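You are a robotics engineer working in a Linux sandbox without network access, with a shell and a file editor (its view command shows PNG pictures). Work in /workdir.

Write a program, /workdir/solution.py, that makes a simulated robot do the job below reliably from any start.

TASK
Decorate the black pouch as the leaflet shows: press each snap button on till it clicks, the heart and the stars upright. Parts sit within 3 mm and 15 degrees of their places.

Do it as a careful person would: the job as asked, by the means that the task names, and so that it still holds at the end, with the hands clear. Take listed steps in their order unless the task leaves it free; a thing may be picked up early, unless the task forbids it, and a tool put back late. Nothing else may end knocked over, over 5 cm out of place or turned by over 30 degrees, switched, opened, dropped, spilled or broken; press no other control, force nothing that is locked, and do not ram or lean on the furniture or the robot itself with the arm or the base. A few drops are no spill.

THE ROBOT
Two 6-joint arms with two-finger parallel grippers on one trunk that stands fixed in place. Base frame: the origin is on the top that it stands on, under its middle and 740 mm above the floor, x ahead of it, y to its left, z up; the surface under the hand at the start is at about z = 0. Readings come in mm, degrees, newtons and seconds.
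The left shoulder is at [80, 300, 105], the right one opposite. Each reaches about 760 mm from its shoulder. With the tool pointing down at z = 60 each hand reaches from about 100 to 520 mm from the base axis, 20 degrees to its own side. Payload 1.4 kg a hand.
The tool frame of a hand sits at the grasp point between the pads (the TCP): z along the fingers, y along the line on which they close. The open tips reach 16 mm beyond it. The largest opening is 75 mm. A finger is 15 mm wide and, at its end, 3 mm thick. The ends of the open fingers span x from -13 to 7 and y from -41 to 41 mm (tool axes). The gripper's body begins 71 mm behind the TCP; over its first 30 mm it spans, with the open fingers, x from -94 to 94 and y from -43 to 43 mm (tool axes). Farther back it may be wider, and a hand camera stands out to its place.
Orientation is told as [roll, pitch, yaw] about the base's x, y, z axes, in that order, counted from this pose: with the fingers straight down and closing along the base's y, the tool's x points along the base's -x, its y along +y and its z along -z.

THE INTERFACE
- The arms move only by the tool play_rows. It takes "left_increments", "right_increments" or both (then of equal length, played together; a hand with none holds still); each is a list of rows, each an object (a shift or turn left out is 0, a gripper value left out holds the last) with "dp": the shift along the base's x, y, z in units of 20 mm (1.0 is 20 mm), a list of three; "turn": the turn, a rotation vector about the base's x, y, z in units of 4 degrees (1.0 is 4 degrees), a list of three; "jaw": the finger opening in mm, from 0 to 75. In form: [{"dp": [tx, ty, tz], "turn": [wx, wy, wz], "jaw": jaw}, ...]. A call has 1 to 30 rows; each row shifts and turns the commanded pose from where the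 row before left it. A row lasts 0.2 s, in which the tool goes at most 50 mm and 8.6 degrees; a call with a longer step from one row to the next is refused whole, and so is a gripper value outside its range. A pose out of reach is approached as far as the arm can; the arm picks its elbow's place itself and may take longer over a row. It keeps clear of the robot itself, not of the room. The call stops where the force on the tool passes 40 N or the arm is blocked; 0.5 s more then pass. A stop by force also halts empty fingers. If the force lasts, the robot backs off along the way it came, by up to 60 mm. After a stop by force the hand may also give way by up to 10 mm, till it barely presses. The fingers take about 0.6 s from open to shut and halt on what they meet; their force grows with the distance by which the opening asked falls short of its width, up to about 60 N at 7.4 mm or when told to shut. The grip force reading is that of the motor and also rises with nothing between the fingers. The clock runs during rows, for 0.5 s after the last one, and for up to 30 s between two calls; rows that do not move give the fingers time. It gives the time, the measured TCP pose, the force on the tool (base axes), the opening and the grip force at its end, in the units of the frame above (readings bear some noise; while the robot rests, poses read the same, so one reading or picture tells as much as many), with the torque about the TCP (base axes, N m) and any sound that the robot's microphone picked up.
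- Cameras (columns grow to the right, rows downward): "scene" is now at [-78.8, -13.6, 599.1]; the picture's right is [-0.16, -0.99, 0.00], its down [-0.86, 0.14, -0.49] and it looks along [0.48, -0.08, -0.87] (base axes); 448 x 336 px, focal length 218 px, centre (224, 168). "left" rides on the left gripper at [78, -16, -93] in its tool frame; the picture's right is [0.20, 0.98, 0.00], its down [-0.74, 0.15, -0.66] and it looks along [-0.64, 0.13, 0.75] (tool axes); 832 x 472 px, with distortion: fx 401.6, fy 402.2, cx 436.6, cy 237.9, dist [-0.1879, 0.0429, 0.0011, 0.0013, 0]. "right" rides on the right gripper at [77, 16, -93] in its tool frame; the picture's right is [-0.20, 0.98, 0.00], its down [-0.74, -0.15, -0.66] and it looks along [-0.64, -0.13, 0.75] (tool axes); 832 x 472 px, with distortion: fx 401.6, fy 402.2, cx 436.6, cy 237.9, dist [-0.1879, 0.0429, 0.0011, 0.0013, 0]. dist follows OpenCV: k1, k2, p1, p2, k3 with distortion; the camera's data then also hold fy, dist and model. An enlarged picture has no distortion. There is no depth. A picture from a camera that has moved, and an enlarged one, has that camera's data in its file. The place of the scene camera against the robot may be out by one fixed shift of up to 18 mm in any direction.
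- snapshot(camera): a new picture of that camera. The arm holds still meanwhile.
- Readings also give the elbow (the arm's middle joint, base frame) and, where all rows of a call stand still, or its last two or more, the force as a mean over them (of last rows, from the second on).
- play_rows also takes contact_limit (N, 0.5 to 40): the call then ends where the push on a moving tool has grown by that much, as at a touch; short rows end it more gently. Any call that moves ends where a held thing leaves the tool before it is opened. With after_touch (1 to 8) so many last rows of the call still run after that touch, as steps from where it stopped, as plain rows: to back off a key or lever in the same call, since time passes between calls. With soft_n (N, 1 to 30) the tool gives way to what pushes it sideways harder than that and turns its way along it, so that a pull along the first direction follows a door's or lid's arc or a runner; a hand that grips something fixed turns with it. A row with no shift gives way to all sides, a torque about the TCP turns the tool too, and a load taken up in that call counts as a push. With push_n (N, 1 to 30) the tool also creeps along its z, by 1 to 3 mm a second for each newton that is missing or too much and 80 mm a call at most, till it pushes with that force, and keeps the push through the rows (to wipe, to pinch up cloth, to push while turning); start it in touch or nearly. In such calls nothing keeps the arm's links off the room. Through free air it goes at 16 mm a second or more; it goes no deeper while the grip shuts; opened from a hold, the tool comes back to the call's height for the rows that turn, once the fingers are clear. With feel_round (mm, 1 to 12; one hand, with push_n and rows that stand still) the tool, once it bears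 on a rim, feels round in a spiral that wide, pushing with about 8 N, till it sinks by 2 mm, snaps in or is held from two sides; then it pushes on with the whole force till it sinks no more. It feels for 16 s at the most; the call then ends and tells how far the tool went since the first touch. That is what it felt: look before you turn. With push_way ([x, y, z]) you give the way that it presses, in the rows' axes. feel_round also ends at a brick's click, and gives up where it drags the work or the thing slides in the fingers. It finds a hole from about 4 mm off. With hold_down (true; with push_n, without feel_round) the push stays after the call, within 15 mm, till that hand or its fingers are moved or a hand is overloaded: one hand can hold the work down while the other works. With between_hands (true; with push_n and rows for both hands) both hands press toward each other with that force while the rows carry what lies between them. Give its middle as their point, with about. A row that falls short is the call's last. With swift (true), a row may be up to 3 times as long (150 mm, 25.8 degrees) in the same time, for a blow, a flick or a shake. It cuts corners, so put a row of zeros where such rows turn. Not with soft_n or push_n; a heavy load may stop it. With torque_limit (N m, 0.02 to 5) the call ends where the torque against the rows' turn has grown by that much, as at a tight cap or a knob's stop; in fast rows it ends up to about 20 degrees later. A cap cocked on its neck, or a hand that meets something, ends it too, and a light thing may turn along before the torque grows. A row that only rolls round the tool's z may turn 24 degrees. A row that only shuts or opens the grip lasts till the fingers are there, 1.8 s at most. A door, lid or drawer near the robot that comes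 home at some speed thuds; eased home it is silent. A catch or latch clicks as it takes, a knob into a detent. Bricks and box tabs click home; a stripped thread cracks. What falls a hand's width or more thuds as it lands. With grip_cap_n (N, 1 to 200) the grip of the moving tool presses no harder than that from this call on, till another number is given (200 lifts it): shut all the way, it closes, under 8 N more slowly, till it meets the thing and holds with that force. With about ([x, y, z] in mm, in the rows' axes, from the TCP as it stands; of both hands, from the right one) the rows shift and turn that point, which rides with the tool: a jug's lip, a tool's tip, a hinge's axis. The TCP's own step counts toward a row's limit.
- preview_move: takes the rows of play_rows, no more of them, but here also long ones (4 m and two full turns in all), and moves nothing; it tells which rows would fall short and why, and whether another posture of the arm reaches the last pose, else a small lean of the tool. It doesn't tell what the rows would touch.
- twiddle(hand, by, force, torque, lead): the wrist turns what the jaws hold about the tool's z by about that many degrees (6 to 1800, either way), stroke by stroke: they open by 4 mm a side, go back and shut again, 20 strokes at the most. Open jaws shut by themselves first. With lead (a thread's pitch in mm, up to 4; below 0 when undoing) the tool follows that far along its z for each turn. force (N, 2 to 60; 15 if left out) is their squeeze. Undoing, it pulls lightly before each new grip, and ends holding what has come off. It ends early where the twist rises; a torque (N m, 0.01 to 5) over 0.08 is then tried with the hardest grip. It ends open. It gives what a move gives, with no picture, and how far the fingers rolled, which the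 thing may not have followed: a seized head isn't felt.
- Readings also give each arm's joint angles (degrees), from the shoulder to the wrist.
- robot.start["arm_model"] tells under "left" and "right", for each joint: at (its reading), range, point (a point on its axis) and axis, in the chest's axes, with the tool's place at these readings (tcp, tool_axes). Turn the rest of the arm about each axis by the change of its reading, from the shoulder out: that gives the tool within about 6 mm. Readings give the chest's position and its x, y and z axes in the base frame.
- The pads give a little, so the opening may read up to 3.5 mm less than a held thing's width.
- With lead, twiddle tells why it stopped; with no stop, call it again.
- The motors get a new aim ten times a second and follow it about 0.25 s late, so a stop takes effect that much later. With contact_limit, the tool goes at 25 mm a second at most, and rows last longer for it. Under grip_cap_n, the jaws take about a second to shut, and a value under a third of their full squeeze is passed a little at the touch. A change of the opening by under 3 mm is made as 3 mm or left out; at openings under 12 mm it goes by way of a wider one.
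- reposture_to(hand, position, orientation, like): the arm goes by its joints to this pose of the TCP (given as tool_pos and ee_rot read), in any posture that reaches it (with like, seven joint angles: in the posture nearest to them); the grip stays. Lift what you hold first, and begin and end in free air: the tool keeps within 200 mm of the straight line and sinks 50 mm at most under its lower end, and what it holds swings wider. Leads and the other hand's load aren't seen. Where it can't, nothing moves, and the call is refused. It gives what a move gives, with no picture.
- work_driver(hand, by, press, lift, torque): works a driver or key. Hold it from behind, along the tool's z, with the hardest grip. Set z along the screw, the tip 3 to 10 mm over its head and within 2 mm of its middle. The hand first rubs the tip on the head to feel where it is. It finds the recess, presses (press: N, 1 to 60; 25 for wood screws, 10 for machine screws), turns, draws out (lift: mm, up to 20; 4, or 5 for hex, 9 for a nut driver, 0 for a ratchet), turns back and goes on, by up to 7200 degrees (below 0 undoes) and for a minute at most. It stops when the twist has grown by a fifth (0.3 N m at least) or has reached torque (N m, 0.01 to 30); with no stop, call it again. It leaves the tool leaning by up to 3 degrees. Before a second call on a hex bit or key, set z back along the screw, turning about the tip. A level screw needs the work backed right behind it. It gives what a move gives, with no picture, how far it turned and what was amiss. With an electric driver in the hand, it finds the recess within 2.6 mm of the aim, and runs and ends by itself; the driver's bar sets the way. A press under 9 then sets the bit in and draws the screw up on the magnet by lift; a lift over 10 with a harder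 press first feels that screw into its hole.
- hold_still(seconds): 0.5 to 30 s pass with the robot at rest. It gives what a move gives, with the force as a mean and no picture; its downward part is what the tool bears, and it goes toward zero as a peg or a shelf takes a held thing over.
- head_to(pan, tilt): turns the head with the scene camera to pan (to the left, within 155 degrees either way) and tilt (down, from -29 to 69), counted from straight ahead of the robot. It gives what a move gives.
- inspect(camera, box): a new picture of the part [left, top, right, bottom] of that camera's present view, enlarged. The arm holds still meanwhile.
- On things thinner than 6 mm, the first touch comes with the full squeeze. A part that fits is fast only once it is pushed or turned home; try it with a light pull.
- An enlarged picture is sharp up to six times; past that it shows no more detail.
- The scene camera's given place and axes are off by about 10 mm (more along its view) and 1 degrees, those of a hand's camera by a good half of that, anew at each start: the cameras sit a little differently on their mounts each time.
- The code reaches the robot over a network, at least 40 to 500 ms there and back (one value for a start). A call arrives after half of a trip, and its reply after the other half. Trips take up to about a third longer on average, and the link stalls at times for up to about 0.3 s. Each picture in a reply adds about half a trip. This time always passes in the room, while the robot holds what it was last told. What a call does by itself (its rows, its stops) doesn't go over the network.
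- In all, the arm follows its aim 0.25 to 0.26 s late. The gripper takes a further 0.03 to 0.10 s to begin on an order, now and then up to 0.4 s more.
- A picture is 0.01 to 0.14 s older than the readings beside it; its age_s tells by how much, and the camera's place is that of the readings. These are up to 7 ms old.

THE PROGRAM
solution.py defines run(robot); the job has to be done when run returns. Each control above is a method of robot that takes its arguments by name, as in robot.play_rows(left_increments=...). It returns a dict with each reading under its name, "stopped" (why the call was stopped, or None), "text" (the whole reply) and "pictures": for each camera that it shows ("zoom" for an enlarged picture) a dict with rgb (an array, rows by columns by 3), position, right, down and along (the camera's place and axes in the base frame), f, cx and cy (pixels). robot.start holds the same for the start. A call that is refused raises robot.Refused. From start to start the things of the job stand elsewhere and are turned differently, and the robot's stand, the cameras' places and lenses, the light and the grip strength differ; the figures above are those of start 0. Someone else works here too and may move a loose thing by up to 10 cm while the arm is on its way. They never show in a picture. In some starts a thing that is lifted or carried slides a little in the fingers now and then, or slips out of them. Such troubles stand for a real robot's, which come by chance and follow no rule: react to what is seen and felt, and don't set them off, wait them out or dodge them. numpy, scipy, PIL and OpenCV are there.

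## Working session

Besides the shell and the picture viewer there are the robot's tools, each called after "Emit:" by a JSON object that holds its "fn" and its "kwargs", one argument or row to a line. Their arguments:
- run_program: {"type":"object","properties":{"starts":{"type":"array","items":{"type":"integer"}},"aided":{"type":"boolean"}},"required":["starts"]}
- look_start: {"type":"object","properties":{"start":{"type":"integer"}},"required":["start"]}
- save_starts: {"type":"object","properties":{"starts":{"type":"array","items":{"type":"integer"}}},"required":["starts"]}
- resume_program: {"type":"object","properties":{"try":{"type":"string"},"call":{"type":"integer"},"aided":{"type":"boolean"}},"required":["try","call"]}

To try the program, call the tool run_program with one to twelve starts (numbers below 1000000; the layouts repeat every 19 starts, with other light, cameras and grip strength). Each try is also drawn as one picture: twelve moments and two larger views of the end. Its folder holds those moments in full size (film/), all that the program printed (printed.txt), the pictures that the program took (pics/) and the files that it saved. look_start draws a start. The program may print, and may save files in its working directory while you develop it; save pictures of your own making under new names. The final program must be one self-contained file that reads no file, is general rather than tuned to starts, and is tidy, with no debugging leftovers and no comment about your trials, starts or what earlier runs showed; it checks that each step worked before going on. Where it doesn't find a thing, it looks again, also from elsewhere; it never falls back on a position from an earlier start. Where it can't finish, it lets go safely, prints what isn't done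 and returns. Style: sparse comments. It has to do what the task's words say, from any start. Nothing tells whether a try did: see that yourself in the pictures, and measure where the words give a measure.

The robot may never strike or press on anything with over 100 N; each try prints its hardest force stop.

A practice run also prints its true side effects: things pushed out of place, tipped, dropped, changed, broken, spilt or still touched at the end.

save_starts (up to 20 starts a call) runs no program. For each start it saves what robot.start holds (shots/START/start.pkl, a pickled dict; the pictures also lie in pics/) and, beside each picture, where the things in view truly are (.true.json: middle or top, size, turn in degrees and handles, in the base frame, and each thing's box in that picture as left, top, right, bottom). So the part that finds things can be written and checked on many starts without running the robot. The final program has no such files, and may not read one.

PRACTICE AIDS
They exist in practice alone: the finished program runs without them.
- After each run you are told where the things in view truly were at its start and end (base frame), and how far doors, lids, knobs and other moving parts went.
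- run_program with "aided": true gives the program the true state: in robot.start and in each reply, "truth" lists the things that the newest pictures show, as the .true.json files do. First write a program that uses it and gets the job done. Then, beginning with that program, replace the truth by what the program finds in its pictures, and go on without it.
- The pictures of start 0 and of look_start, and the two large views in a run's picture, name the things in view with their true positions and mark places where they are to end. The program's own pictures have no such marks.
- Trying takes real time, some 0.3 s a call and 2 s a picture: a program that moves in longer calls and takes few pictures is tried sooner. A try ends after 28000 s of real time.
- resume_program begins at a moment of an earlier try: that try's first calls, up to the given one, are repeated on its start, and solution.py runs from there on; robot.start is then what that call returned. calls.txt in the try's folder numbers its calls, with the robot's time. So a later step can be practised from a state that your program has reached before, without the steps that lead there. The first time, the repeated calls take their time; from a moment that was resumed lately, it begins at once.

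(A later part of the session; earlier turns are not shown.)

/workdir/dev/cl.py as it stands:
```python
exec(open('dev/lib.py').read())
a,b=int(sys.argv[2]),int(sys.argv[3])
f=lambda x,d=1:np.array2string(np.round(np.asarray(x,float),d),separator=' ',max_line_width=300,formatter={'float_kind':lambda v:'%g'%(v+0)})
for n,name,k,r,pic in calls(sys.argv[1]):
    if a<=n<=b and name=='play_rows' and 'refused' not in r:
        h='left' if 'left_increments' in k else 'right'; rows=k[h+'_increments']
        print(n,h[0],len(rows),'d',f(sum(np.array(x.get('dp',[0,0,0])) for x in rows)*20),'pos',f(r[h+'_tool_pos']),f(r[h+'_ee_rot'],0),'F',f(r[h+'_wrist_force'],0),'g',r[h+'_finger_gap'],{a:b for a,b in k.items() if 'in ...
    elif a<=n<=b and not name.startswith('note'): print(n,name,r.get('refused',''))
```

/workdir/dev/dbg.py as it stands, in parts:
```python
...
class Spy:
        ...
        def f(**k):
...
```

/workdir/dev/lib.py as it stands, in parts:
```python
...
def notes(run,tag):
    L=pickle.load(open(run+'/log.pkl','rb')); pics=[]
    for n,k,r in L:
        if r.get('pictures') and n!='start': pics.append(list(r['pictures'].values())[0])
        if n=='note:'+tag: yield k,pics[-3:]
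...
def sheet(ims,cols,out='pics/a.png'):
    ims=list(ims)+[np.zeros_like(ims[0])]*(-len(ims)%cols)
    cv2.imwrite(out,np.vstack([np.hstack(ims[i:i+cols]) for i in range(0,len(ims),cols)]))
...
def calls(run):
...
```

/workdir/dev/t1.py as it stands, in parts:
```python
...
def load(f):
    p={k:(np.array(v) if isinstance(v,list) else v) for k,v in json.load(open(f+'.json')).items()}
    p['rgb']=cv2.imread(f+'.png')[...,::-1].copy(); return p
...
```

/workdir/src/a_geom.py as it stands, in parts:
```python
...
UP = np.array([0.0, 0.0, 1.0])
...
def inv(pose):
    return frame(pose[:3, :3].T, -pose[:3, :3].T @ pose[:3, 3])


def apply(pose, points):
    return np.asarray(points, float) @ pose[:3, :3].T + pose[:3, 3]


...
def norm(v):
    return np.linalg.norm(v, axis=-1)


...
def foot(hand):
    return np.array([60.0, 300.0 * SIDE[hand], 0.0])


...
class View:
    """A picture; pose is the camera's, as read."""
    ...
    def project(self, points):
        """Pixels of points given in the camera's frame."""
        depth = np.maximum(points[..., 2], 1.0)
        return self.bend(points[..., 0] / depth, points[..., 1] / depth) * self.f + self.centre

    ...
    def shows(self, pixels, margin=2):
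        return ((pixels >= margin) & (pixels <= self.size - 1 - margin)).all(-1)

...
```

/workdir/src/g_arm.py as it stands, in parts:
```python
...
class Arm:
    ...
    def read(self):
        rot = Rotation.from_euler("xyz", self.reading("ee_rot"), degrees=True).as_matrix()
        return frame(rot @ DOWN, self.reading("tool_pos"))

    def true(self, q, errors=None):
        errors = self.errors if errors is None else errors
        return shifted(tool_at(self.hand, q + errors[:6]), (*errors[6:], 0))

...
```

```bash
cd /workdir; python dev/rep.py runs/029_start26 405 432 | cut -c1-170; python dev/cl.py runs/029_start26 412 430 | cut -c1-200; cat > dev/t51.py <<'E'
exec(open('dev/lib.py').read())
a,b=int(sys.argv[2]),int(sys.argv[3]); c=np.array(eval(sys.argv[4]))
for n,name,k,r,pic in calls(sys.argv[1]):
    if a<=n<=b and r.get('truth') and not name.startswith('note'):
        print(n,name,[(t['name'][:5],t['centre'],t['yaw'],t['tilt']) for t in r['truth'] if norm(np.array(t['centre'][:2])-c)<18 or 'pouch' in t['name']])
E
python dev/t51.py runs/029_start26 412 462 "(318,99)"
```

```text
405 fit 0.84 d [-0.7 2 0.2] [-4.9 1.3 2.6] at [4 1.6 13.5] gap 18.5
411 pouch l 9.7 [307.1 165.1 0 -0.8 -0.1 -90.3]
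412 fit 0.97 d [2.1 -1.5 -4.3] [2.8 -3.7 -1] at [6.5 0.5 8.9] gap 18.5
412 attempt 0.0
422 aimed [-1.2 0.76 -1.6]
423 push 14 -5.2 [-2 0 13] SNAP
424 snapped 8
428 pouch l 8.5 [306.5 164.2 -0.3 -0.9 -0.2 -90.7]
429 fit 1.0 d [0 0.1 -1.9] [-0.2 -1.6 0.2] at [4.6 -3.4 21.9] gap 27.4
429 confirm blue [-0.4 0.7 1.7 -1.1 -1.2 0]
412 inspect 
413 l 7 d [4.8 -1.5 -18.8] pos [320.7 107.5 31.7] [-4 -20 26] F [0 1 0] g 18.5    
414 l 6 d [0.3 1.1 0.8] pos [322 109.2 33.4] [-4 -20 25] F [0 0 1] g 18.5    
415 l 6 d [-0.7 -0.4 -0.6] pos [321.5 109 33.1] [-4 -20 25] F [0 0 0] g 18.5    
416 l 6 d [-0.4 -0.3 -0.4] pos [321.9 108 32.6] [-4 -20 25] F [0 0 1] g 18.5    
417 l 6 d [-0.7 0.4 -0.1] pos [320.8 107.7 31.9] [-4 -20 25] F [1 0 0] g 18.5    
418 l 6 d [0.1 0.6 0.4] pos [320.6 108.8 32.7] [-4 -20 25] F [0 0 1] g 18.5    
419 l 1 d [0.1 -0.3 0] pos [320.3 109.4 31.7] [-4 -20 25] F [1 -1 -1] g 18.5    
420 l 1 d [0.1 -0.3 0] pos [320.3 108.4 31.9] [-4 -20 26] F [0 0 0] g 18.5    
421 l 1 d [-0.1 0.1 0] pos [320.3 108.5 31.8] [-4 -20 26] F [0 0 0] g 18.5    
422 l 1 d [-0.1 0.1 0] pos [321 109.6 31.9] [-4 -20 26] F [3 -2 0] g 18.5    
423 l 8 d [0 0 0] pos [321.5 109.5 24.6] [-4 -21 25] F [-2 0 13] g 18.2 {'push_n': 14, 'push_way': [0, 0, -1]}  snap 
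424 l 10 d [0 0 0] pos [321.3 109.3 25.1] [-4 -21 25] F [-1 0 4] g 18.2 {'push_n': 1, 'push_way': [0, 0, -1]}   
425 l 2 d [0 0 5.2] pos [321.2 108.9 27] [-4 -21 25] F [0 0 1] g 18.5   pop 
426 l 2 d [0 0 0] pos [321 108.8 26.7] [-4 -21 25] F [-2 1 2] g 27.4    
427 l 3 d [-8.5 -1.3 18] pos [310.8 109.5 39.6] [-3 -20 25] F [0 0 0] g 27.4    
428 snapshot 
429 inspect 
430 l 3 d [0.1 -0.1 17.9] pos [311.5 109.3 56.3] [-3 -20 25] F [0 0 0] g 27.4    
412 inspect [('leath', [304.0, 160.0, 7.0], -90.0, 0), ('round', [313.0, 100.0, 49.0], -176.0, 5)]
413 play_rows [('leath', [304.0, 160.0, 7.0], -90.0, 0), ('round', [317.0, 98.0, 29.0], -176.0, 1)]
414 play_rows [('leath', [304.0, 160.0, 7.0], -90.0, 0), ('round', [319.0, 99.0, 31.0], -176.0, 1)]
415 play_rows [('leath', [304.0, 160.0, 7.0], -90.0, 0), ('round', [318.0, 99.0, 30.0], -176.0, 1)]
416 play_rows [('leath', [304.0, 160.0, 7.0], -90.0, 0), ('round', [318.0, 98.0, 30.0], -176.0, 1)]
417 play_rows [('leath', [304.0, 160.0, 7.0], -90.0, 0), ('round', [317.0, 98.0, 29.0], -176.0, 1)]
418 play_rows [('leath', [304.0, 160.0, 7.0], -90.0, 0), ('round', [317.0, 99.0, 30.0], -176.0, 1)]
419 play_rows [('leath', [304.0, 160.0, 7.0], -90.0, 0), ('round', [317.0, 99.0, 29.0], -176.0, 1)]
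420 play_rows [('leath', [304.0, 160.0, 7.0], -90.0, 0), ('round', [317.0, 99.0, 29.0], -176.0, 1)]
421 play_rows [('leath', [304.0, 160.0, 7.0], -90.0, 0), ('round', [317.0, 99.0, 29.0], -176.0, 1)]
422 play_rows [('leath', [304.0, 160.0, 7.0], -90.0, 0), ('round', [317.0, 99.0, 29.0], -176.0, 1)]
423 play_rows [('leath', [303.0, 159.0, 7.0], -91.0, 0), ('round', [318.0, 99.0, 22.0], -176.0, 2)]
424 play_rows [('leath', [303.0, 159.0, 7.0], -91.0, 0), ('round', [318.0, 99.0, 22.0], -176.0, 2)]
425 play_rows [('leath', [303.0, 159.0, 7.0], -91.0, 0), ('round', [318.0, 99.0, 24.0], -176.0, 2)]
426 play_rows [('leath', [303.0, 159.0, 7.0], -91.0, 0), ('round', [318.0, 99.0, 24.0], -176.0, 0)]
427 play_rows [('leath', [303.0, 159.0, 7.0], -91.0, 0), ('round', [318.0, 99.0, 24.0], 162.0, 0)]
428 snapshot [('leath', [303.0, 159.0, 7.0], -91.0, 0), ('round', [318.0, 99.0, 24.0], 162.0, 0)]
429 inspect [('leath', [303.0, 159.0, 7.0], -91.0, 0), ('round', [318.0, 99.0, 24.0], 162.0, 0)]
430 play_rows [('leath', [303.0, 159.0, 7.0], -91.0, 0), ('round', [318.0, 99.0, 24.0], 162.0, 0)]
431 play_rows [('leath', [303.0, 159.0, 7.0], -91.0, 0), ('round', [318.0, 99.0, 24.0], 162.0, 0)]
432 snapshot [('leath', [303.0, 159.0, 7.0], -91.0, 0), ('round', [318.0, 99.0, 24.0], 162.0, 0)]
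433 inspect [('leath', [303.0, 159.0, 7.0], -91.0, 0), ('round', [318.0, 99.0, 24.0], 162.0, 0)]
434 play_rows [('leath', [303.0, 159.0, 7.0], -91.0, 0), ('round', [318.0, 99.0, 24.0], 162.0, 0)]
435 play_rows [('leath', [303.0, 159.0, 7.0], -91.0, 0), ('round', [318.0, 99.0, 24.0], 162.0, 0)]
436 inspect [('leath', [303.0, 159.0, 7.0], -91.0, 0), ('round', [318.0, 99.0, 24.0], 162.0, 0)]
437 play_rows [('leath', [303.0, 159.0, 7.0], -91.0, 0), ('round', [318.0, 99.0, 24.0], 162.0, 0)]
438 inspect [('leath', [303.0, 159.0, 7.0], -91.0, 0), ('round', [318.0, 99.0, 24.0], 162.0, 0)]
439 play_rows [('leath', [303.0, 159.0, 7.0], -91.0, 0), ('round', [318.0, 99.0, 24.0], 162.0, 0)]
440 play_rows [('leath', [303.0, 159.0, 7.0], -91.0, 0), ('round', [318.0, 99.0, 24.0], 162.0, 0)]
441 play_rows [('leath', [303.0, 159.0, 7.0], -91.0, 0), ('round', [318.0, 99.0, 24.0], 162.0, 0)]
442 play_rows [('leath', [303.0, 159.0, 7.0], -91.0, 0), ('round', [318.0, 99.0, 24.0], 162.0, 0)]
443 play_rows [('leath', [303.0, 159.0, 7.0], -91.0, 0), ('round', [318.0, 99.0, 24.0], 162.0, 0)]
444 inspect [('leath', [303.0, 159.0, 7.0], -91.0, 0), ('round', [318.0, 99.0, 24.0], 162.0, 0)]
445 play_rows [('leath', [303.0, 159.0, 7.0], -91.0, 0), ('round', [318.0, 99.0, 24.0], 162.0, 0)]
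446 play_rows [('leath', [303.0, 159.0, 7.0], -91.0, 0), ('round', [318.0, 99.0, 24.0], 162.0, 0)]
447 play_rows [('leath', [303.0, 159.0, 7.0], -91.0, 0), ('round', [318.0, 99.0, 24.0], 162.0, 0)]
448 snapshot [('leath', [303.0, 159.0, 7.0], -91.0, 0), ('round', [318.0, 99.0, 24.0], 162.0, 0)]
449 inspect [('leath', [303.0, 159.0, 7.0], -91.0, 0), ('round', [318.0, 99.0, 24.0], 162.0, 0)]
450 play_rows [('leath', [303.0, 159.0, 7.0], -91.0, 0), ('round', [318.0, 99.0, 24.0], 162.0, 0)]
451 play_rows [('leath', [303.0, 159.0, 7.0], -91.0, 0), ('round', [318.0, 99.0, 24.0], 162.0, 0)]
452 play_rows [('leath', [303.0, 159.0, 7.0], -91.0, 0), ('round', [318.0, 99.0, 24.0], 162.0, 0)]
453 play_rows [('leath', [303.0, 159.0, 7.0], -91.0, 0), ('round', [318.0, 99.0, 24.0], 162.0, 0)]
454 play_rows [('leath', [303.0, 159.0, 7.0], -91.0, 0), ('round', [318.0, 99.0, 24.0], 162.0, 0)]
455 play_rows [('leath', [303.0, 158.0, 7.0], -91.0, 0), ('round', [316.0, 98.0, 24.0], 162.0, 0)]
456 play_rows [('leath', [303.0, 158.0, 7.0], -91.0, 0), ('round', [316.0, 98.0, 24.0], 162.0, 0)]
457 play_rows [('leath', [303.0, 158.0, 7.0], -91.0, 0), ('round', [316.0, 98.0, 24.0], 162.0, 0)]
458 play_rows [('leath', [303.0, 158.0, 7.0], -91.0, 0), ('round', [316.0, 98.0, 24.0], 162.0, 0)]
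459 play_rows [('leath', [303.0, 158.0, 7.0], -91.0, 0), ('round', [316.0, 98.0, 24.0], 162.0, 0)]
460 snapshot [('leath', [303.0, 158.0, 7.0], -91.0, 0), ('round', [316.0, 98.0, 24.0], 162.0, 0)]
461 inspect [('leath', [303.0, 158.0, 7.0], -91.0, 0), ('round', [316.0, 98.0, 24.0], 162.0, 0)]
462 play_rows [('leath', [303.0, 158.0, 7.0], -91.0, 0), ('round', [316.0, 98.0, 24.0], 162.0, 0)]
```

```bash
cd /workdir; cat > dev/t52.py <<'E'
exec(open('dev/lib.py').read())
import collections
C=collections.Counter()
for run in sorted(glob.glob('runs/0[12]*_start*')):
    try: L=list(calls(run))
    except Exception as e: continue
    for n,name,k,r,pic in L:
        h=r.get('heard')
        if h:
            C[str(h)]+=1
            if str(h)!='snap': print(run,n,name,h,[l for l in r['text'].split('\n') if 'hear' in l.lower() or 'sound' in l.lower()])
print(C)
E
python dev/t52.py | cut -c1-200 | tail -40; python dev/cl.py runs/028_start6 92 106 | cut -c1-200; python dev/t51.py runs/028_start6 96 110 "(356,86)"
```

```text
runs/019_start0 139 play_rows pop ['heard: pop']
runs/029_start23 94 play_rows pop ['heard: pop']
runs/029_start26 425 play_rows pop ['heard: pop']
Counter({'snap': 399, 'pop': 3})
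92 r 1 d [0 0 0] pos [356.5 89.9 31.2] [-12 39 154] F [-3 0 8] g 25.6    
93 r 2 d [0 -0.1 12] pos [356.7 90 32.3] [-11 38 154] F [-2 0 5] g 25.6    
94 r 2 d [-0.2 -0.2 10.9] pos [356.8 89.9 33.4] [-11 37 155] F [0 1 4] g 25.6    
95 r 2 d [-0.3 -0.1 9.8] pos [355.7 90.4 35] [-11 37 155] F [1 2 1] g 25.6    
96 r 2 d [0.8 -0.6 8.2] pos [353.7 89.1 35.7] [-11 37 155] F [1 2 0] g 25.6    
97 r 2 d [2.8 0.7 7.5] pos [352.9 84.2 40.2] [-9 39 156] F [0 -2 0] g 25.6    
98 snapshot 
99 inspect 
100 r 10 d [0 0 0] pos [354.2 86.5 31.6] [-12 42 154] F [-4 -3 16] g 25.6 {'push_n': 24, 'push_way': [0, 0, -1]}   
101 r 10 d [0 0 0] pos [354.5 86.5 32.9] [-12 42 154] F [-3 -3 7] g 25.6 {'push_n': 1, 'push_way': [0, 0, -1]}   
102 r 2 d [0 0 0] pos [355.9 90.2 33.4] [-13 41 154] F [-3 -3 7] g 33.6    
103 r 3 d [-14.1 1.9 14.2] pos [346.3 87.8 33.8] [-12 41 154] F [1 -2 2] g 33.6    
104 snapshot 
105 inspect 
106 r 6 d [-0.1 -0.3 30.3] pos [340.6 85.1 49.2] [-9 40 156] F [0 0 -1] g 33.6    
96 play_rows [('leath', [355.0, 88.0, 7.0], -96.0, 0), ('heart', [356.0, 88.0, 24.0], -98.0, 9)]
97 play_rows [('leath', [354.0, 88.0, 7.0], -96.0, 0), ('heart', [356.0, 83.0, 29.0], -99.0, 7)]
98 snapshot [('leath', [354.0, 88.0, 7.0], -96.0, 0), ('heart', [356.0, 83.0, 29.0], -99.0, 7)]
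99 inspect [('leath', [354.0, 88.0, 7.0], -96.0, 0), ('heart', [356.0, 83.0, 29.0], -99.0, 7)]
100 play_rows [('leath', [354.0, 86.0, 7.0], -96.0, 0), ('heart', [356.0, 86.0, 24.0], -98.0, 8)]
101 play_rows [('leath', [354.0, 86.0, 7.0], -96.0, 0), ('heart', [356.0, 86.0, 24.0], -98.0, 8)]
102 play_rows [('leath', [354.0, 86.0, 7.0], -96.0, 0), ('heart', [357.0, 86.0, 23.0], -67.0, 0)]
103 play_rows [('leath', [353.0, 86.0, 7.0], -96.0, 0), ('heart', [356.0, 86.0, 23.0], -67.0, 0)]
104 snapshot [('leath', [353.0, 86.0, 7.0], -96.0, 0), ('heart', [356.0, 86.0, 23.0], -67.0, 0)]
105 inspect [('leath', [353.0, 86.0, 7.0], -96.0, 0), ('heart', [356.0, 86.0, 23.0], -67.0, 0)]
106 play_rows [('leath', [353.0, 86.0, 7.0], -96.0, 0), ('heart', [355.0, 86.0, 23.0], -42.0, 0)]
107 play_rows [('leath', [353.0, 86.0, 7.0], -96.0, 0), ('heart', [355.0, 86.0, 23.0], -42.0, 0)]
108 play_rows [('leath', [353.0, 86.0, 7.0], -96.0, 0), ('heart', [355.0, 86.0, 23.0], -42.0, 0)]
109 play_rows [('leath', [353.0, 86.0, 7.0], -96.0, 0), ('heart', [355.0, 86.0, 23.0], -42.0, 0)]
110 snapshot [('leath', [353.0, 86.0, 7.0], -96.0, 0), ('heart', [355.0, 86.0, 23.0], -42.0, 0)]
```

```bash
cd /workdir; python dev/cl.py runs/029_start23 88 100 | cut -c1-200; python dev/rep.py runs/029_start23 88 100 | cut -c1-200; python dev/cl.py runs/019_start0 134 142 | cut -c1-200; cat > dev/t53.py <<'E'
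exec(open('dev/lib.py').read())
# after each snap: force after the unloading push, what ease did, and force/height on opening
rows=[]
for run in sorted(glob.glob('runs/02[289]_start*')):
    L=[e for e in calls(run) if e[1]=='play_rows' and 'refused' not in e[3]]
    for i,(n,name,k,r,pic) in enumerate(L):
        if r.get('heard')=='snap' and k.get('push_n') and i+6<len(L):
            h='left' if 'left_increments' in k else 'right'
            seq=L[i+1:i+7]; out=[]
            for e in seq:
                rr=e[2].get(h+'_increments')
                if rr is None: break
                tag='P' if e[2].get('push_n') else 'J' if 'jaw' in rr[0] else 'e'
                out.append((tag,e[3][h+'_wrist_force'][2],e[3][h+'_tool_pos'][2]))
                if tag=='J': break
            if out and out[-1][0]=='J': rows.append((run[-11:],n,norm(np.array(r[h+'_tool_pos'][:2])-foot(h)[:2]),out))
F=np.array([r[3][0][1] for r in rows]); print(len(rows),np.percentile(F,[5,25,50,75,95,100]))
ne=[r for r in rows if len(r[3])==2]; d=np.array([(r[3][0][1],r[3][1][1],r[3][1][2]-r[3][0][2],r[2]) for r in ne])
for lo,hi in((-9,1),(1,3),(3,5),(5,7),(7,20)):
    m=(d[:,0]>=lo)&(d[:,0]<hi)
    if m.any(): print(lo,hi,m.sum(),'F after open',np.percentile(d[m,1],[5,50,95]),'dz',np.percentile(d[m,2],[0,5,50,95]))
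for r in [r for r in rows if len(r[3])>2][:40]: print(r[0],r[1],round(r[2]),[(a,round(b),round(c-r[3][0][2],1)) for a,b,c in r[3]])
E
python dev/t53.py
```

```text
88 snapshot 
89 inspect 
90 l 6 d [-4.3 3.1 -20.3] pos [277.1 179.9 36.4] [5 -5 2] F [-1 0 0] g 25.4    
91 l 1 d [0 1.4 0.1] pos [277 182.5 36.2] [5 -4 1] F [-3 1 0] g 25.4    
92 l 8 d [0 0 0] pos [277.2 181.1 29.9] [5 -4 0] F [1 -1 14] g 25.4 {'push_n': 14, 'push_way': [0, 0, -1]}  snap 
93 l 10 d [0 0 0] pos [277.3 181.3 30.6] [5 -4 0] F [1 1 4] g 25.4 {'push_n': 1, 'push_way': [0, 0, -1]}   
94 l 2 d [0 0 4.9] pos [277.1 181.1 31.4] [5 -4 0] F [-1 1 -1] g 25.4   pop 
95 l 2 d [0 0 0] pos [277.1 183.1 31.9] [6 -4 0] F [-2 0 1] g 34.4   snap 
96 l 10 d [0 0 0] pos [277.2 182.9 31.7] [6 -4 0] F [1 1 2] g 34.4 {'push_n': 1, 'push_way': [0, 0, -1]}   
97 l 2 d [0 0 0] pos [277 184.7 31.8] [6 -5 0] F [1 1 4] g 41.4    
98 l 3 d [-0.2 -1.6 20] pos [277.1 183 45.2] [6 -4 0] F [0 -1 0] g 41.4    
99 snapshot 
100 inspect 
88 pouch l 9.7 [316.8 158.8 -0.5 0 0.4 -88.7]
89 fit 1.0 d [0.3 0.1 -0.5] [-0.6 -0.1 -0.1] at [6.7 0 8.7] gap 25.4
89 attempt 0.0
91 aimed [-0.23 1.32 -1.76]
92 push 14 -4.4 [1 -1 14] SNAP
93 snapped 1
95 setback 1 the held button snapped in before or after the push
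99 pouch l 9.7 [316.1 158.7 -0.1 -0.2 0.3 -88.9]
100 fit 0.92 d [-0.2 0.1 0.5] [0.1 -0.4 1.2] at [7.2 -3.4 22.6] gap 41.4
100 confirm star [0 -0.2 -0.5 -0.2 0.3 -1.2]
134 r 1 d [-0.3 0.2 0] pos [264.9 -102.4 35.1] [0 -6 46] F [3 2 1] g 23.4    
135 r 1 d [0.2 -0.2 0] pos [265.2 -102.7 34.8] [0 -5 46] F [0 0 1] g 23.4    
136 r 1 d [0.2 -0.2 0] pos [265.3 -102.8 34.9] [0 -5 46] F [0 0 -1] g 23.4    
137 r 8 d [0 0 0] pos [266 -102.3 31] [0 -6 47] F [1 1 13] g 23.4 {'push_n': 14, 'push_way': [0, 0, -1]}   
138 r 8 d [0 0 0] pos [265.9 -102.3 29.7] [0 -6 47] F [1 0 22] g 23.4 {'push_n': 24, 'push_way': [0, 0, -1]}  snap 
139 r 10 d [0 0 0] pos [265.9 -102.5 32.2] [0 -6 47] F [-1 -1 5] g 23.4 {'push_n': 1, 'push_way': [0, 0, -1]}  pop 
140 snapshot 
141 inspect 
142 r 2 d [0 0 0] pos [267.3 -103.3 32.1] [-1 -6 47] F [0 -1 5] g 34.2    
301 [3.  3.8 4.4 4.8 5.4 7. ]
-9 1 1 F after open [2.7 2.7 2.7] dz [-1.8 -1.8 -1.8 -1.8]
1 3 13 F after open [-0.18  1.3   3.56] dz [-5.3  -4.58 -1.8   0.68]
3 5 146 F after open [0.1  1.6  3.95] dz [-5.1  -4.25 -2.    0.97]
5 7 41 F after open [0.4 2.  5. ] dz [-4.4 -3.5 -2.1  0.3]
029_start13 45 261 [('P', 4, 0.0), ('e', 0, 0.3), ('J', -1, 0.3)]
029_start13 75 224 [('P', 4, 0.0), ('e', 0, 0.3), ('J', 1, -0.5)]
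029_start13 101 206 [('P', 3, 0.0), ('e', 0, 0.4), ('J', 0, 0.4)]
029_start13 137 266 [('P', 3, 0.0), ('e', 0, 0.4), ('J', 0, 0.4)]
029_start13 206 285 [('P', 5, 0.0), ('e', 1, 0.8), ('J', 1, 0.3)]
029_start13 237 293 [('P', 3, 0.0), ('e', 1, 0.2), ('J', 1, -0.8)]
029_start13 274 293 [('P', 5, 0.0), ('e', -1, 0.6), ('J', -1, 0.3)]
029_start13 302 281 [('P', 5, 0.0), ('e', 0, 0.1), ('J', 0, 0.3)]
029_start13 330 260 [('P', 4, 0.0), ('e', -1, 0.2), ('J', 1, -1.1)]
029_start13 359 227 [('P', 3, 0.0), ('e', -1, 0.1), ('J', -1, 0.1)]
029_start17 51 340 [('P', 5, 0.0), ('e', 1, 0.4), ('J', 2, -0.7)]
029_start17 92 438 [('P', 4, 0.0), ('e', 0, 0.4), ('J', 2, -0.6)]
029_start17 131 305 [('P', 4, 0.0), ('e', -1, 0.6), ('J', 1, 0.5)]
029_start17 164 321 [('P', 4, 0.0), ('e', 0, 0.3), ('J', 1, 0.3)]
029_start17 199 346 [('P', 6, 0.0), ('e', 0, 1.1), ('J', 1, -1.0)]
029_start17 231 366 [('P', 5, 0.0), ('e', 1, 0.5), ('J', 2, -0.8)]
029_start17 266 376 [('P', 5, 0.0), ('e', 0, 0.8), ('J', 2, 0.5)]
029_start17 299 371 [('P', 5, 0.0), ('e', 2, 0.4), ('J', 3, -1.5)]
029_start17 328 357 [('P', 4, 0.0), ('e', 0, 0.6), ('J', 1, -0.1)]
029_start17 427 333 [('P', 3, 0.0), ('e', 0, 0.4), ('J', 0, -1.1)]
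029_start20 66 331 [('P', 4, 0.0), ('e', 3, 0.2), ('J', 1, 0.0)]
029_start20 107 326 [('P', 4, 0.0), ('e', -1, 0.4), ('J', 0, -0.5)]
029_start20 142 284 [('P', 4, 0.0), ('e', 0, 0.6), ('J', 0, 0.1)]
029_start20 171 386 [('P', 4, 0.0), ('e', 0, 0.3), ('J', 2, -0.4)]
029_start20 207 387 [('P', 3, 0.0), ('e', 3, 0.1), ('e', 2, 0.4), ('J', 0, 0.1)]
029_start20 239 375 [('P', 4, 0.0), ('e', 1, 0.1), ('J', 2, -1.9)]
029_start20 273 353 [('P', 4, 0.0), ('e', 1, 0.2), ('J', 1, 0.1)]
029_start20 309 324 [('P', 5, 0.0), ('e', 2, 0.5), ('J', 0, 0.3)]
029_start20 341 465 [('P', 4, 0.0), ('e', 1, 0.0), ('J', 1, 0.0)]
029_start20 374 258 [('P', 5, 0.0), ('e', -1, 0.2), ('J', 0, 0.1)]
029_start22 83 300 [('P', 5, 0.0), ('e', 0, 0.3), ('J', 0, -0.5)]
029_start22 115 347 [('P', 5, 0.0), ('e', 1, 0.4), ('J', 0, 0.0)]
029_start22 181 316 [('P', 5, 0.0), ('e', 2, 0.3), ('J', 0, 0.2)]
029_start22 213 373 [('P', 5, 0.0), ('e', 4, 0.1), ('e', -1, 1.0), ('J', 0, 1.0)]
029_start22 256 375 [('P', 6, 0.0), ('e', 1, 0.3), ('J', 3, 0.1)]
029_start22 296 309 [('P', 4, 0.0), ('e', 1, 0.1), ('J', 0, -0.8)]
029_start22 330 276 [('P', 4, 0.0), ('e', 1, 0.0), ('J', 1, -1.4)]
029_start22 359 257 [('P', 4, 0.0), ('e', 0, 0.3), ('J', 1, 0.3)]
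029_start22 396 250 [('P', 3, 0.0), ('e', 0, 0.4), ('J', 0, 0.1)]
029_start22 436 266 [('P', 4, 0.0), ('e', 1, 0.3), ('J', 1, -0.1)]
```

```bash
cd /workdir
cat > dev/t54.py <<'E'
exec(open('dev/lib.py').read())
have={}
for run in sorted(glob.glob('runs/0[12]*_start*')):
    s=int(run.split('start')[1])
    if not glob.glob(run+'/log.pkl'): continue
    have.setdefault(s%19,[]).append(run)
print({k:[r[5:] for r in v][-2:] for k,v in sorted(have.items())})
for s in range(19):
    for t in json.load(open(f'shots/{s}/pics/000_scene.true.json'))['things']:
        if 'button' not in t['name'] or 'board' in t['name']: 
            if s in (0,) or 'leaf' in t['name']: print(s,t)
E
python dev/t54.py | cut -c1-1200 | head -40; ls shots/0/pics
```

```text
{0: ['019_start0', '022_start19'], 1: ['021_start1', '029_start20'], 2: ['021_start2', '028_start21'], 3: ['021_start3', '029_start22'], 4: ['021_start4', '029_start23'], 5: ['016_start5', '022_start24'], 6: ['029_start25', '029_start6'], 7: ['029_start26', '029_start7'], 8: ['028_start8', '029_start27'], 9: ['028_start9', '029_start28'], 10: ['021_start10', '029_start29'], 11: ['019_start11', '022_start30'], 12: ['022_start12', '028_start31'], 13: ['022_start13', '029_start13'], 14: ['022_start14'], 15: ['028_start15', '028_start34'], 16: ['028_start16', '028_start35'], 17: ['028_start36', '029_start17'], 18: ['022_start18']}
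0 {'name': 'leather pouch', 'centre': [305.0, -140.0, 7.0], 'size': [210.0, 130.0, 14.0], 'yaw': -90.0, 'tilt': 0, 'foot_top_z': [0.0, 14.0], 'box': [211, 128, 283, 171]}
0 {'name': 'button board', 'centre': [295.0, -360.0, 6.0], 'size': [140.0, 96.0, 12.0], 'yaw': -90.0, 'tilt': 0, 'foot_top_z': [0.0, 12.0], 'box': [287, 127, 331, 158]}
0 {'name': 'leaflet', 'centre': [584.0, -135.0, 133.0], 'size': [420.0, 193.0, 265.0], 'yaw': -91.0, 'tilt': 0, 'foot_top_z': [0.0, 265.0], 'box': [156, 2, 292, 114]}
0 {'name': 'button board', 'centre': [295.0, 80.0, 6.0], 'size': [140.0, 96.0, 12.0], 'yaw': -90.0, 'tilt': 0, 'foot_top_z': [0.0, 12.0], 'box': [155, 144, 202, 178]}
1 {'name': 'leaflet', 'centre': [586.0, -1.0, 133.0], 'size': [420.0, 193.0, 265.0], 'yaw': -88.0, 'tilt': 0, 'foot_top_z': [0.0, 265.0], 'box': [172, 90, 274, 162]}
2 {'name': 'leaflet', 'centre': [520.0, 243.0, 133.0], 'size': [420.0, 193.0, 265.0], 'yaw': -89.0, 'tilt': 0, 'foot_top_z': [0.0, 265.0], 'box': [165, 54, 291, 155]}
4 {'name': 'leaflet', 'centre': [566.0, 135.0, 133.0], 'size': [420.0, 193.0, 265.0], 'yaw': -94.0, 'tilt': 0, 'foot_top_z': [0.0, 265.0], 'box': [205, 0, 339, 113]}
5 {'name': 'leaflet', 'centre': [567.0, -14.0, 133.0], 'size': [420.0, 193.0, 265.0], 'yaw': -90.0, 'tilt': 0, 'foot_top_z': [0.0, 265.0], 'box': [159, 13, 301, 116]}
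6 {'name': 'leaflet', 'centre': [557.0, 131.0, 133.0], 'size': [420.0, 193.0, 265.0], 'yaw': -95.0, 'tilt': 0, 'foot_top_z': [0.0, 265.0], 'box': [161, 28, 291, 141]}
7 {'name': 'leaflet', 'centre': [587.0, 115.0, 133.0], 'size': [420.0, 193.0, 265.0], 'yaw': -90.0, 'tilt': 0, 'foot_top_z': [0.0, 265.0], 'box': [219, 0, 394, 124]}
8 {'name': 'leaflet', 'centre': [547.0, 192.0, 133.0], 'size': [420.0, 193.0, 265.0], 'yaw': -89.0, 'tilt': 0, 'foot_top_z': [0.0, 265.0], 'box': [174, 3, 298, 112]}
9 {'name': 'leaflet', 'centre': [572.0, 129.0, 133.0], 'size': [420.0, 193.0, 265.0], 'yaw': -88.0, 'tilt': 0, 'foot_top_z': [0.0, 265.0], 'box': [123, 30, 237, 123]}
11 {'name': 'leaflet', 'centre': [573.0, 103.0, 133.0], 'size': [420.0, 193.0, 265.0], 'yaw': -93.0, 'tilt': 0, 'foot_top_z': [0.0, 265.0], 'box': [232, 0, 409, 128]}
12 {'name': 'leaflet', 'centre': [505.0, 180.0, 133.0], 'size': [420.0, 193.0, 265.0], 'yaw': -98.0, 'tilt': 0, 'foot_top_z': [0.0, 265.0], 'box': [114, 68, 226, 156]}
13 {'name': 'leaflet', 'centre': [562.0, -322.0, 133.0], 'size': [420.0, 193.0, 265.0], 'yaw': -93.0, 'tilt': 0, 'foot_top_z': [0.0, 265.0], 'box': [144, 6, 268, 117]}
14 {'name': 'leaflet', 'centre': [563.0, -250.0, 133.0], 'size': [420.0, 193.0, 265.0], 'yaw': -93.0, 'tilt': 0, 'foot_top_z': [0.0, 265.0], 'box': [105, 33, 241, 140]}
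15 {'name': 'leaflet', 'centre': [566.0, 106.0, 133.0], 'size': [420.0, 193.0, 265.0], 'yaw': -93.0, 'tilt': 0, 'foot_top_z': [0.0, 265.0], 'box': [160, 17, 289, 123]}
16 {'name': 'leaflet', 'centre': [570.0, -159.0, 133.0], 'size': [420.0, 193.0, 265.0], 'yaw': -87.0, 'tilt': 0, 'foot_top_z': [0.0, 265.0], 'box': [125, 0, 277, 105]}
17 {'name': 'leaflet', 'centre': [532.0, 57.0, 133.0], 'size': [420.0, 193.0, 265.0], 'yaw': -38.0, 'tilt': 0, 'foot_top_z': [0.0, 265.0], 'box': [133, 35, 247, 168]}
18 {'name': 'leaflet', 'centre': [568.0, -52.0, 133.0], 'size': [420.0, 193.0, 265.0], 'yaw': -86.0, 'tilt': 0, 'foot_top_z': [0.0, 265.0], 'box': [37, 14, 209, 153]}
000_left.json
000_left.png
000_left.true.json
000_right.json
000_right.png
000_right.true.json
000_scene.json
000_scene.png
000_scene.true.json
```

```bash
cd /workdir; cat > dev/t55.py <<'E'
exec(open('dev/lib.py').read())
have={}
for run in sorted(glob.glob('runs/0[12]*_start*')):
    if glob.glob(run+'/log.pkl') and int(run[5:8])>=19: have.setdefault(int(run.split('start')[1])%19,[]).append(run)
ims=[]
for s in sorted(have):
    best=(0,None)
    for run in have[s][-2:]:
        L=pickle.load(open(run+'/log.pkl','rb'))
        leaf=[t for n,k,r in L for t in r.get('truth') or [] if t['name']=='leaflet']
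        if not leaf: continue
        t=leaf[0]; a=np.radians(t['yaw']); w=np.array([np.cos(a),np.sin(a),0]); back=np.array([-np.sin(a),np.cos(a),0]); c=np.array(t['centre'])*[1,1,0]
        U,V=np.meshgrid(np.linspace(-215,215,344),np.linspace(1.02,-0.02,230))
        P=c+U[...,None]*w+(V[...,None]-1)*96*back+V[...,None]*265*UP
        for n,k,r in L[1:]:
            for pic in (r.get('pictures') or {}).values():
                if k.get('camera')!='scene': continue
                v=View(pic); Q=apply(inv(v.pose),P)
                if Q[...,2].min()<20: continue
                px=v.project(Q); vis=v.shows(px.reshape(-1,2)).mean(); score=vis**3*v.f[0]
                if score>best[0]: best=(score,cv2.remap(v.rgb,px[...,0].astype(np.float32),px[...,1].astype(np.float32),cv2.INTER_CUBIC))
    im=np.zeros((230,344,3),np.uint8) if best[1] is None else np.clip(best[1][...,::-1],0,255).astype(np.uint8).copy()
    cv2.putText(im,str(s),(3,18),0,.6,(0,0,255),2); ims.append(im)
sheet(ims,5)
E
python dev/t55.py
```

```text
(no output)
```

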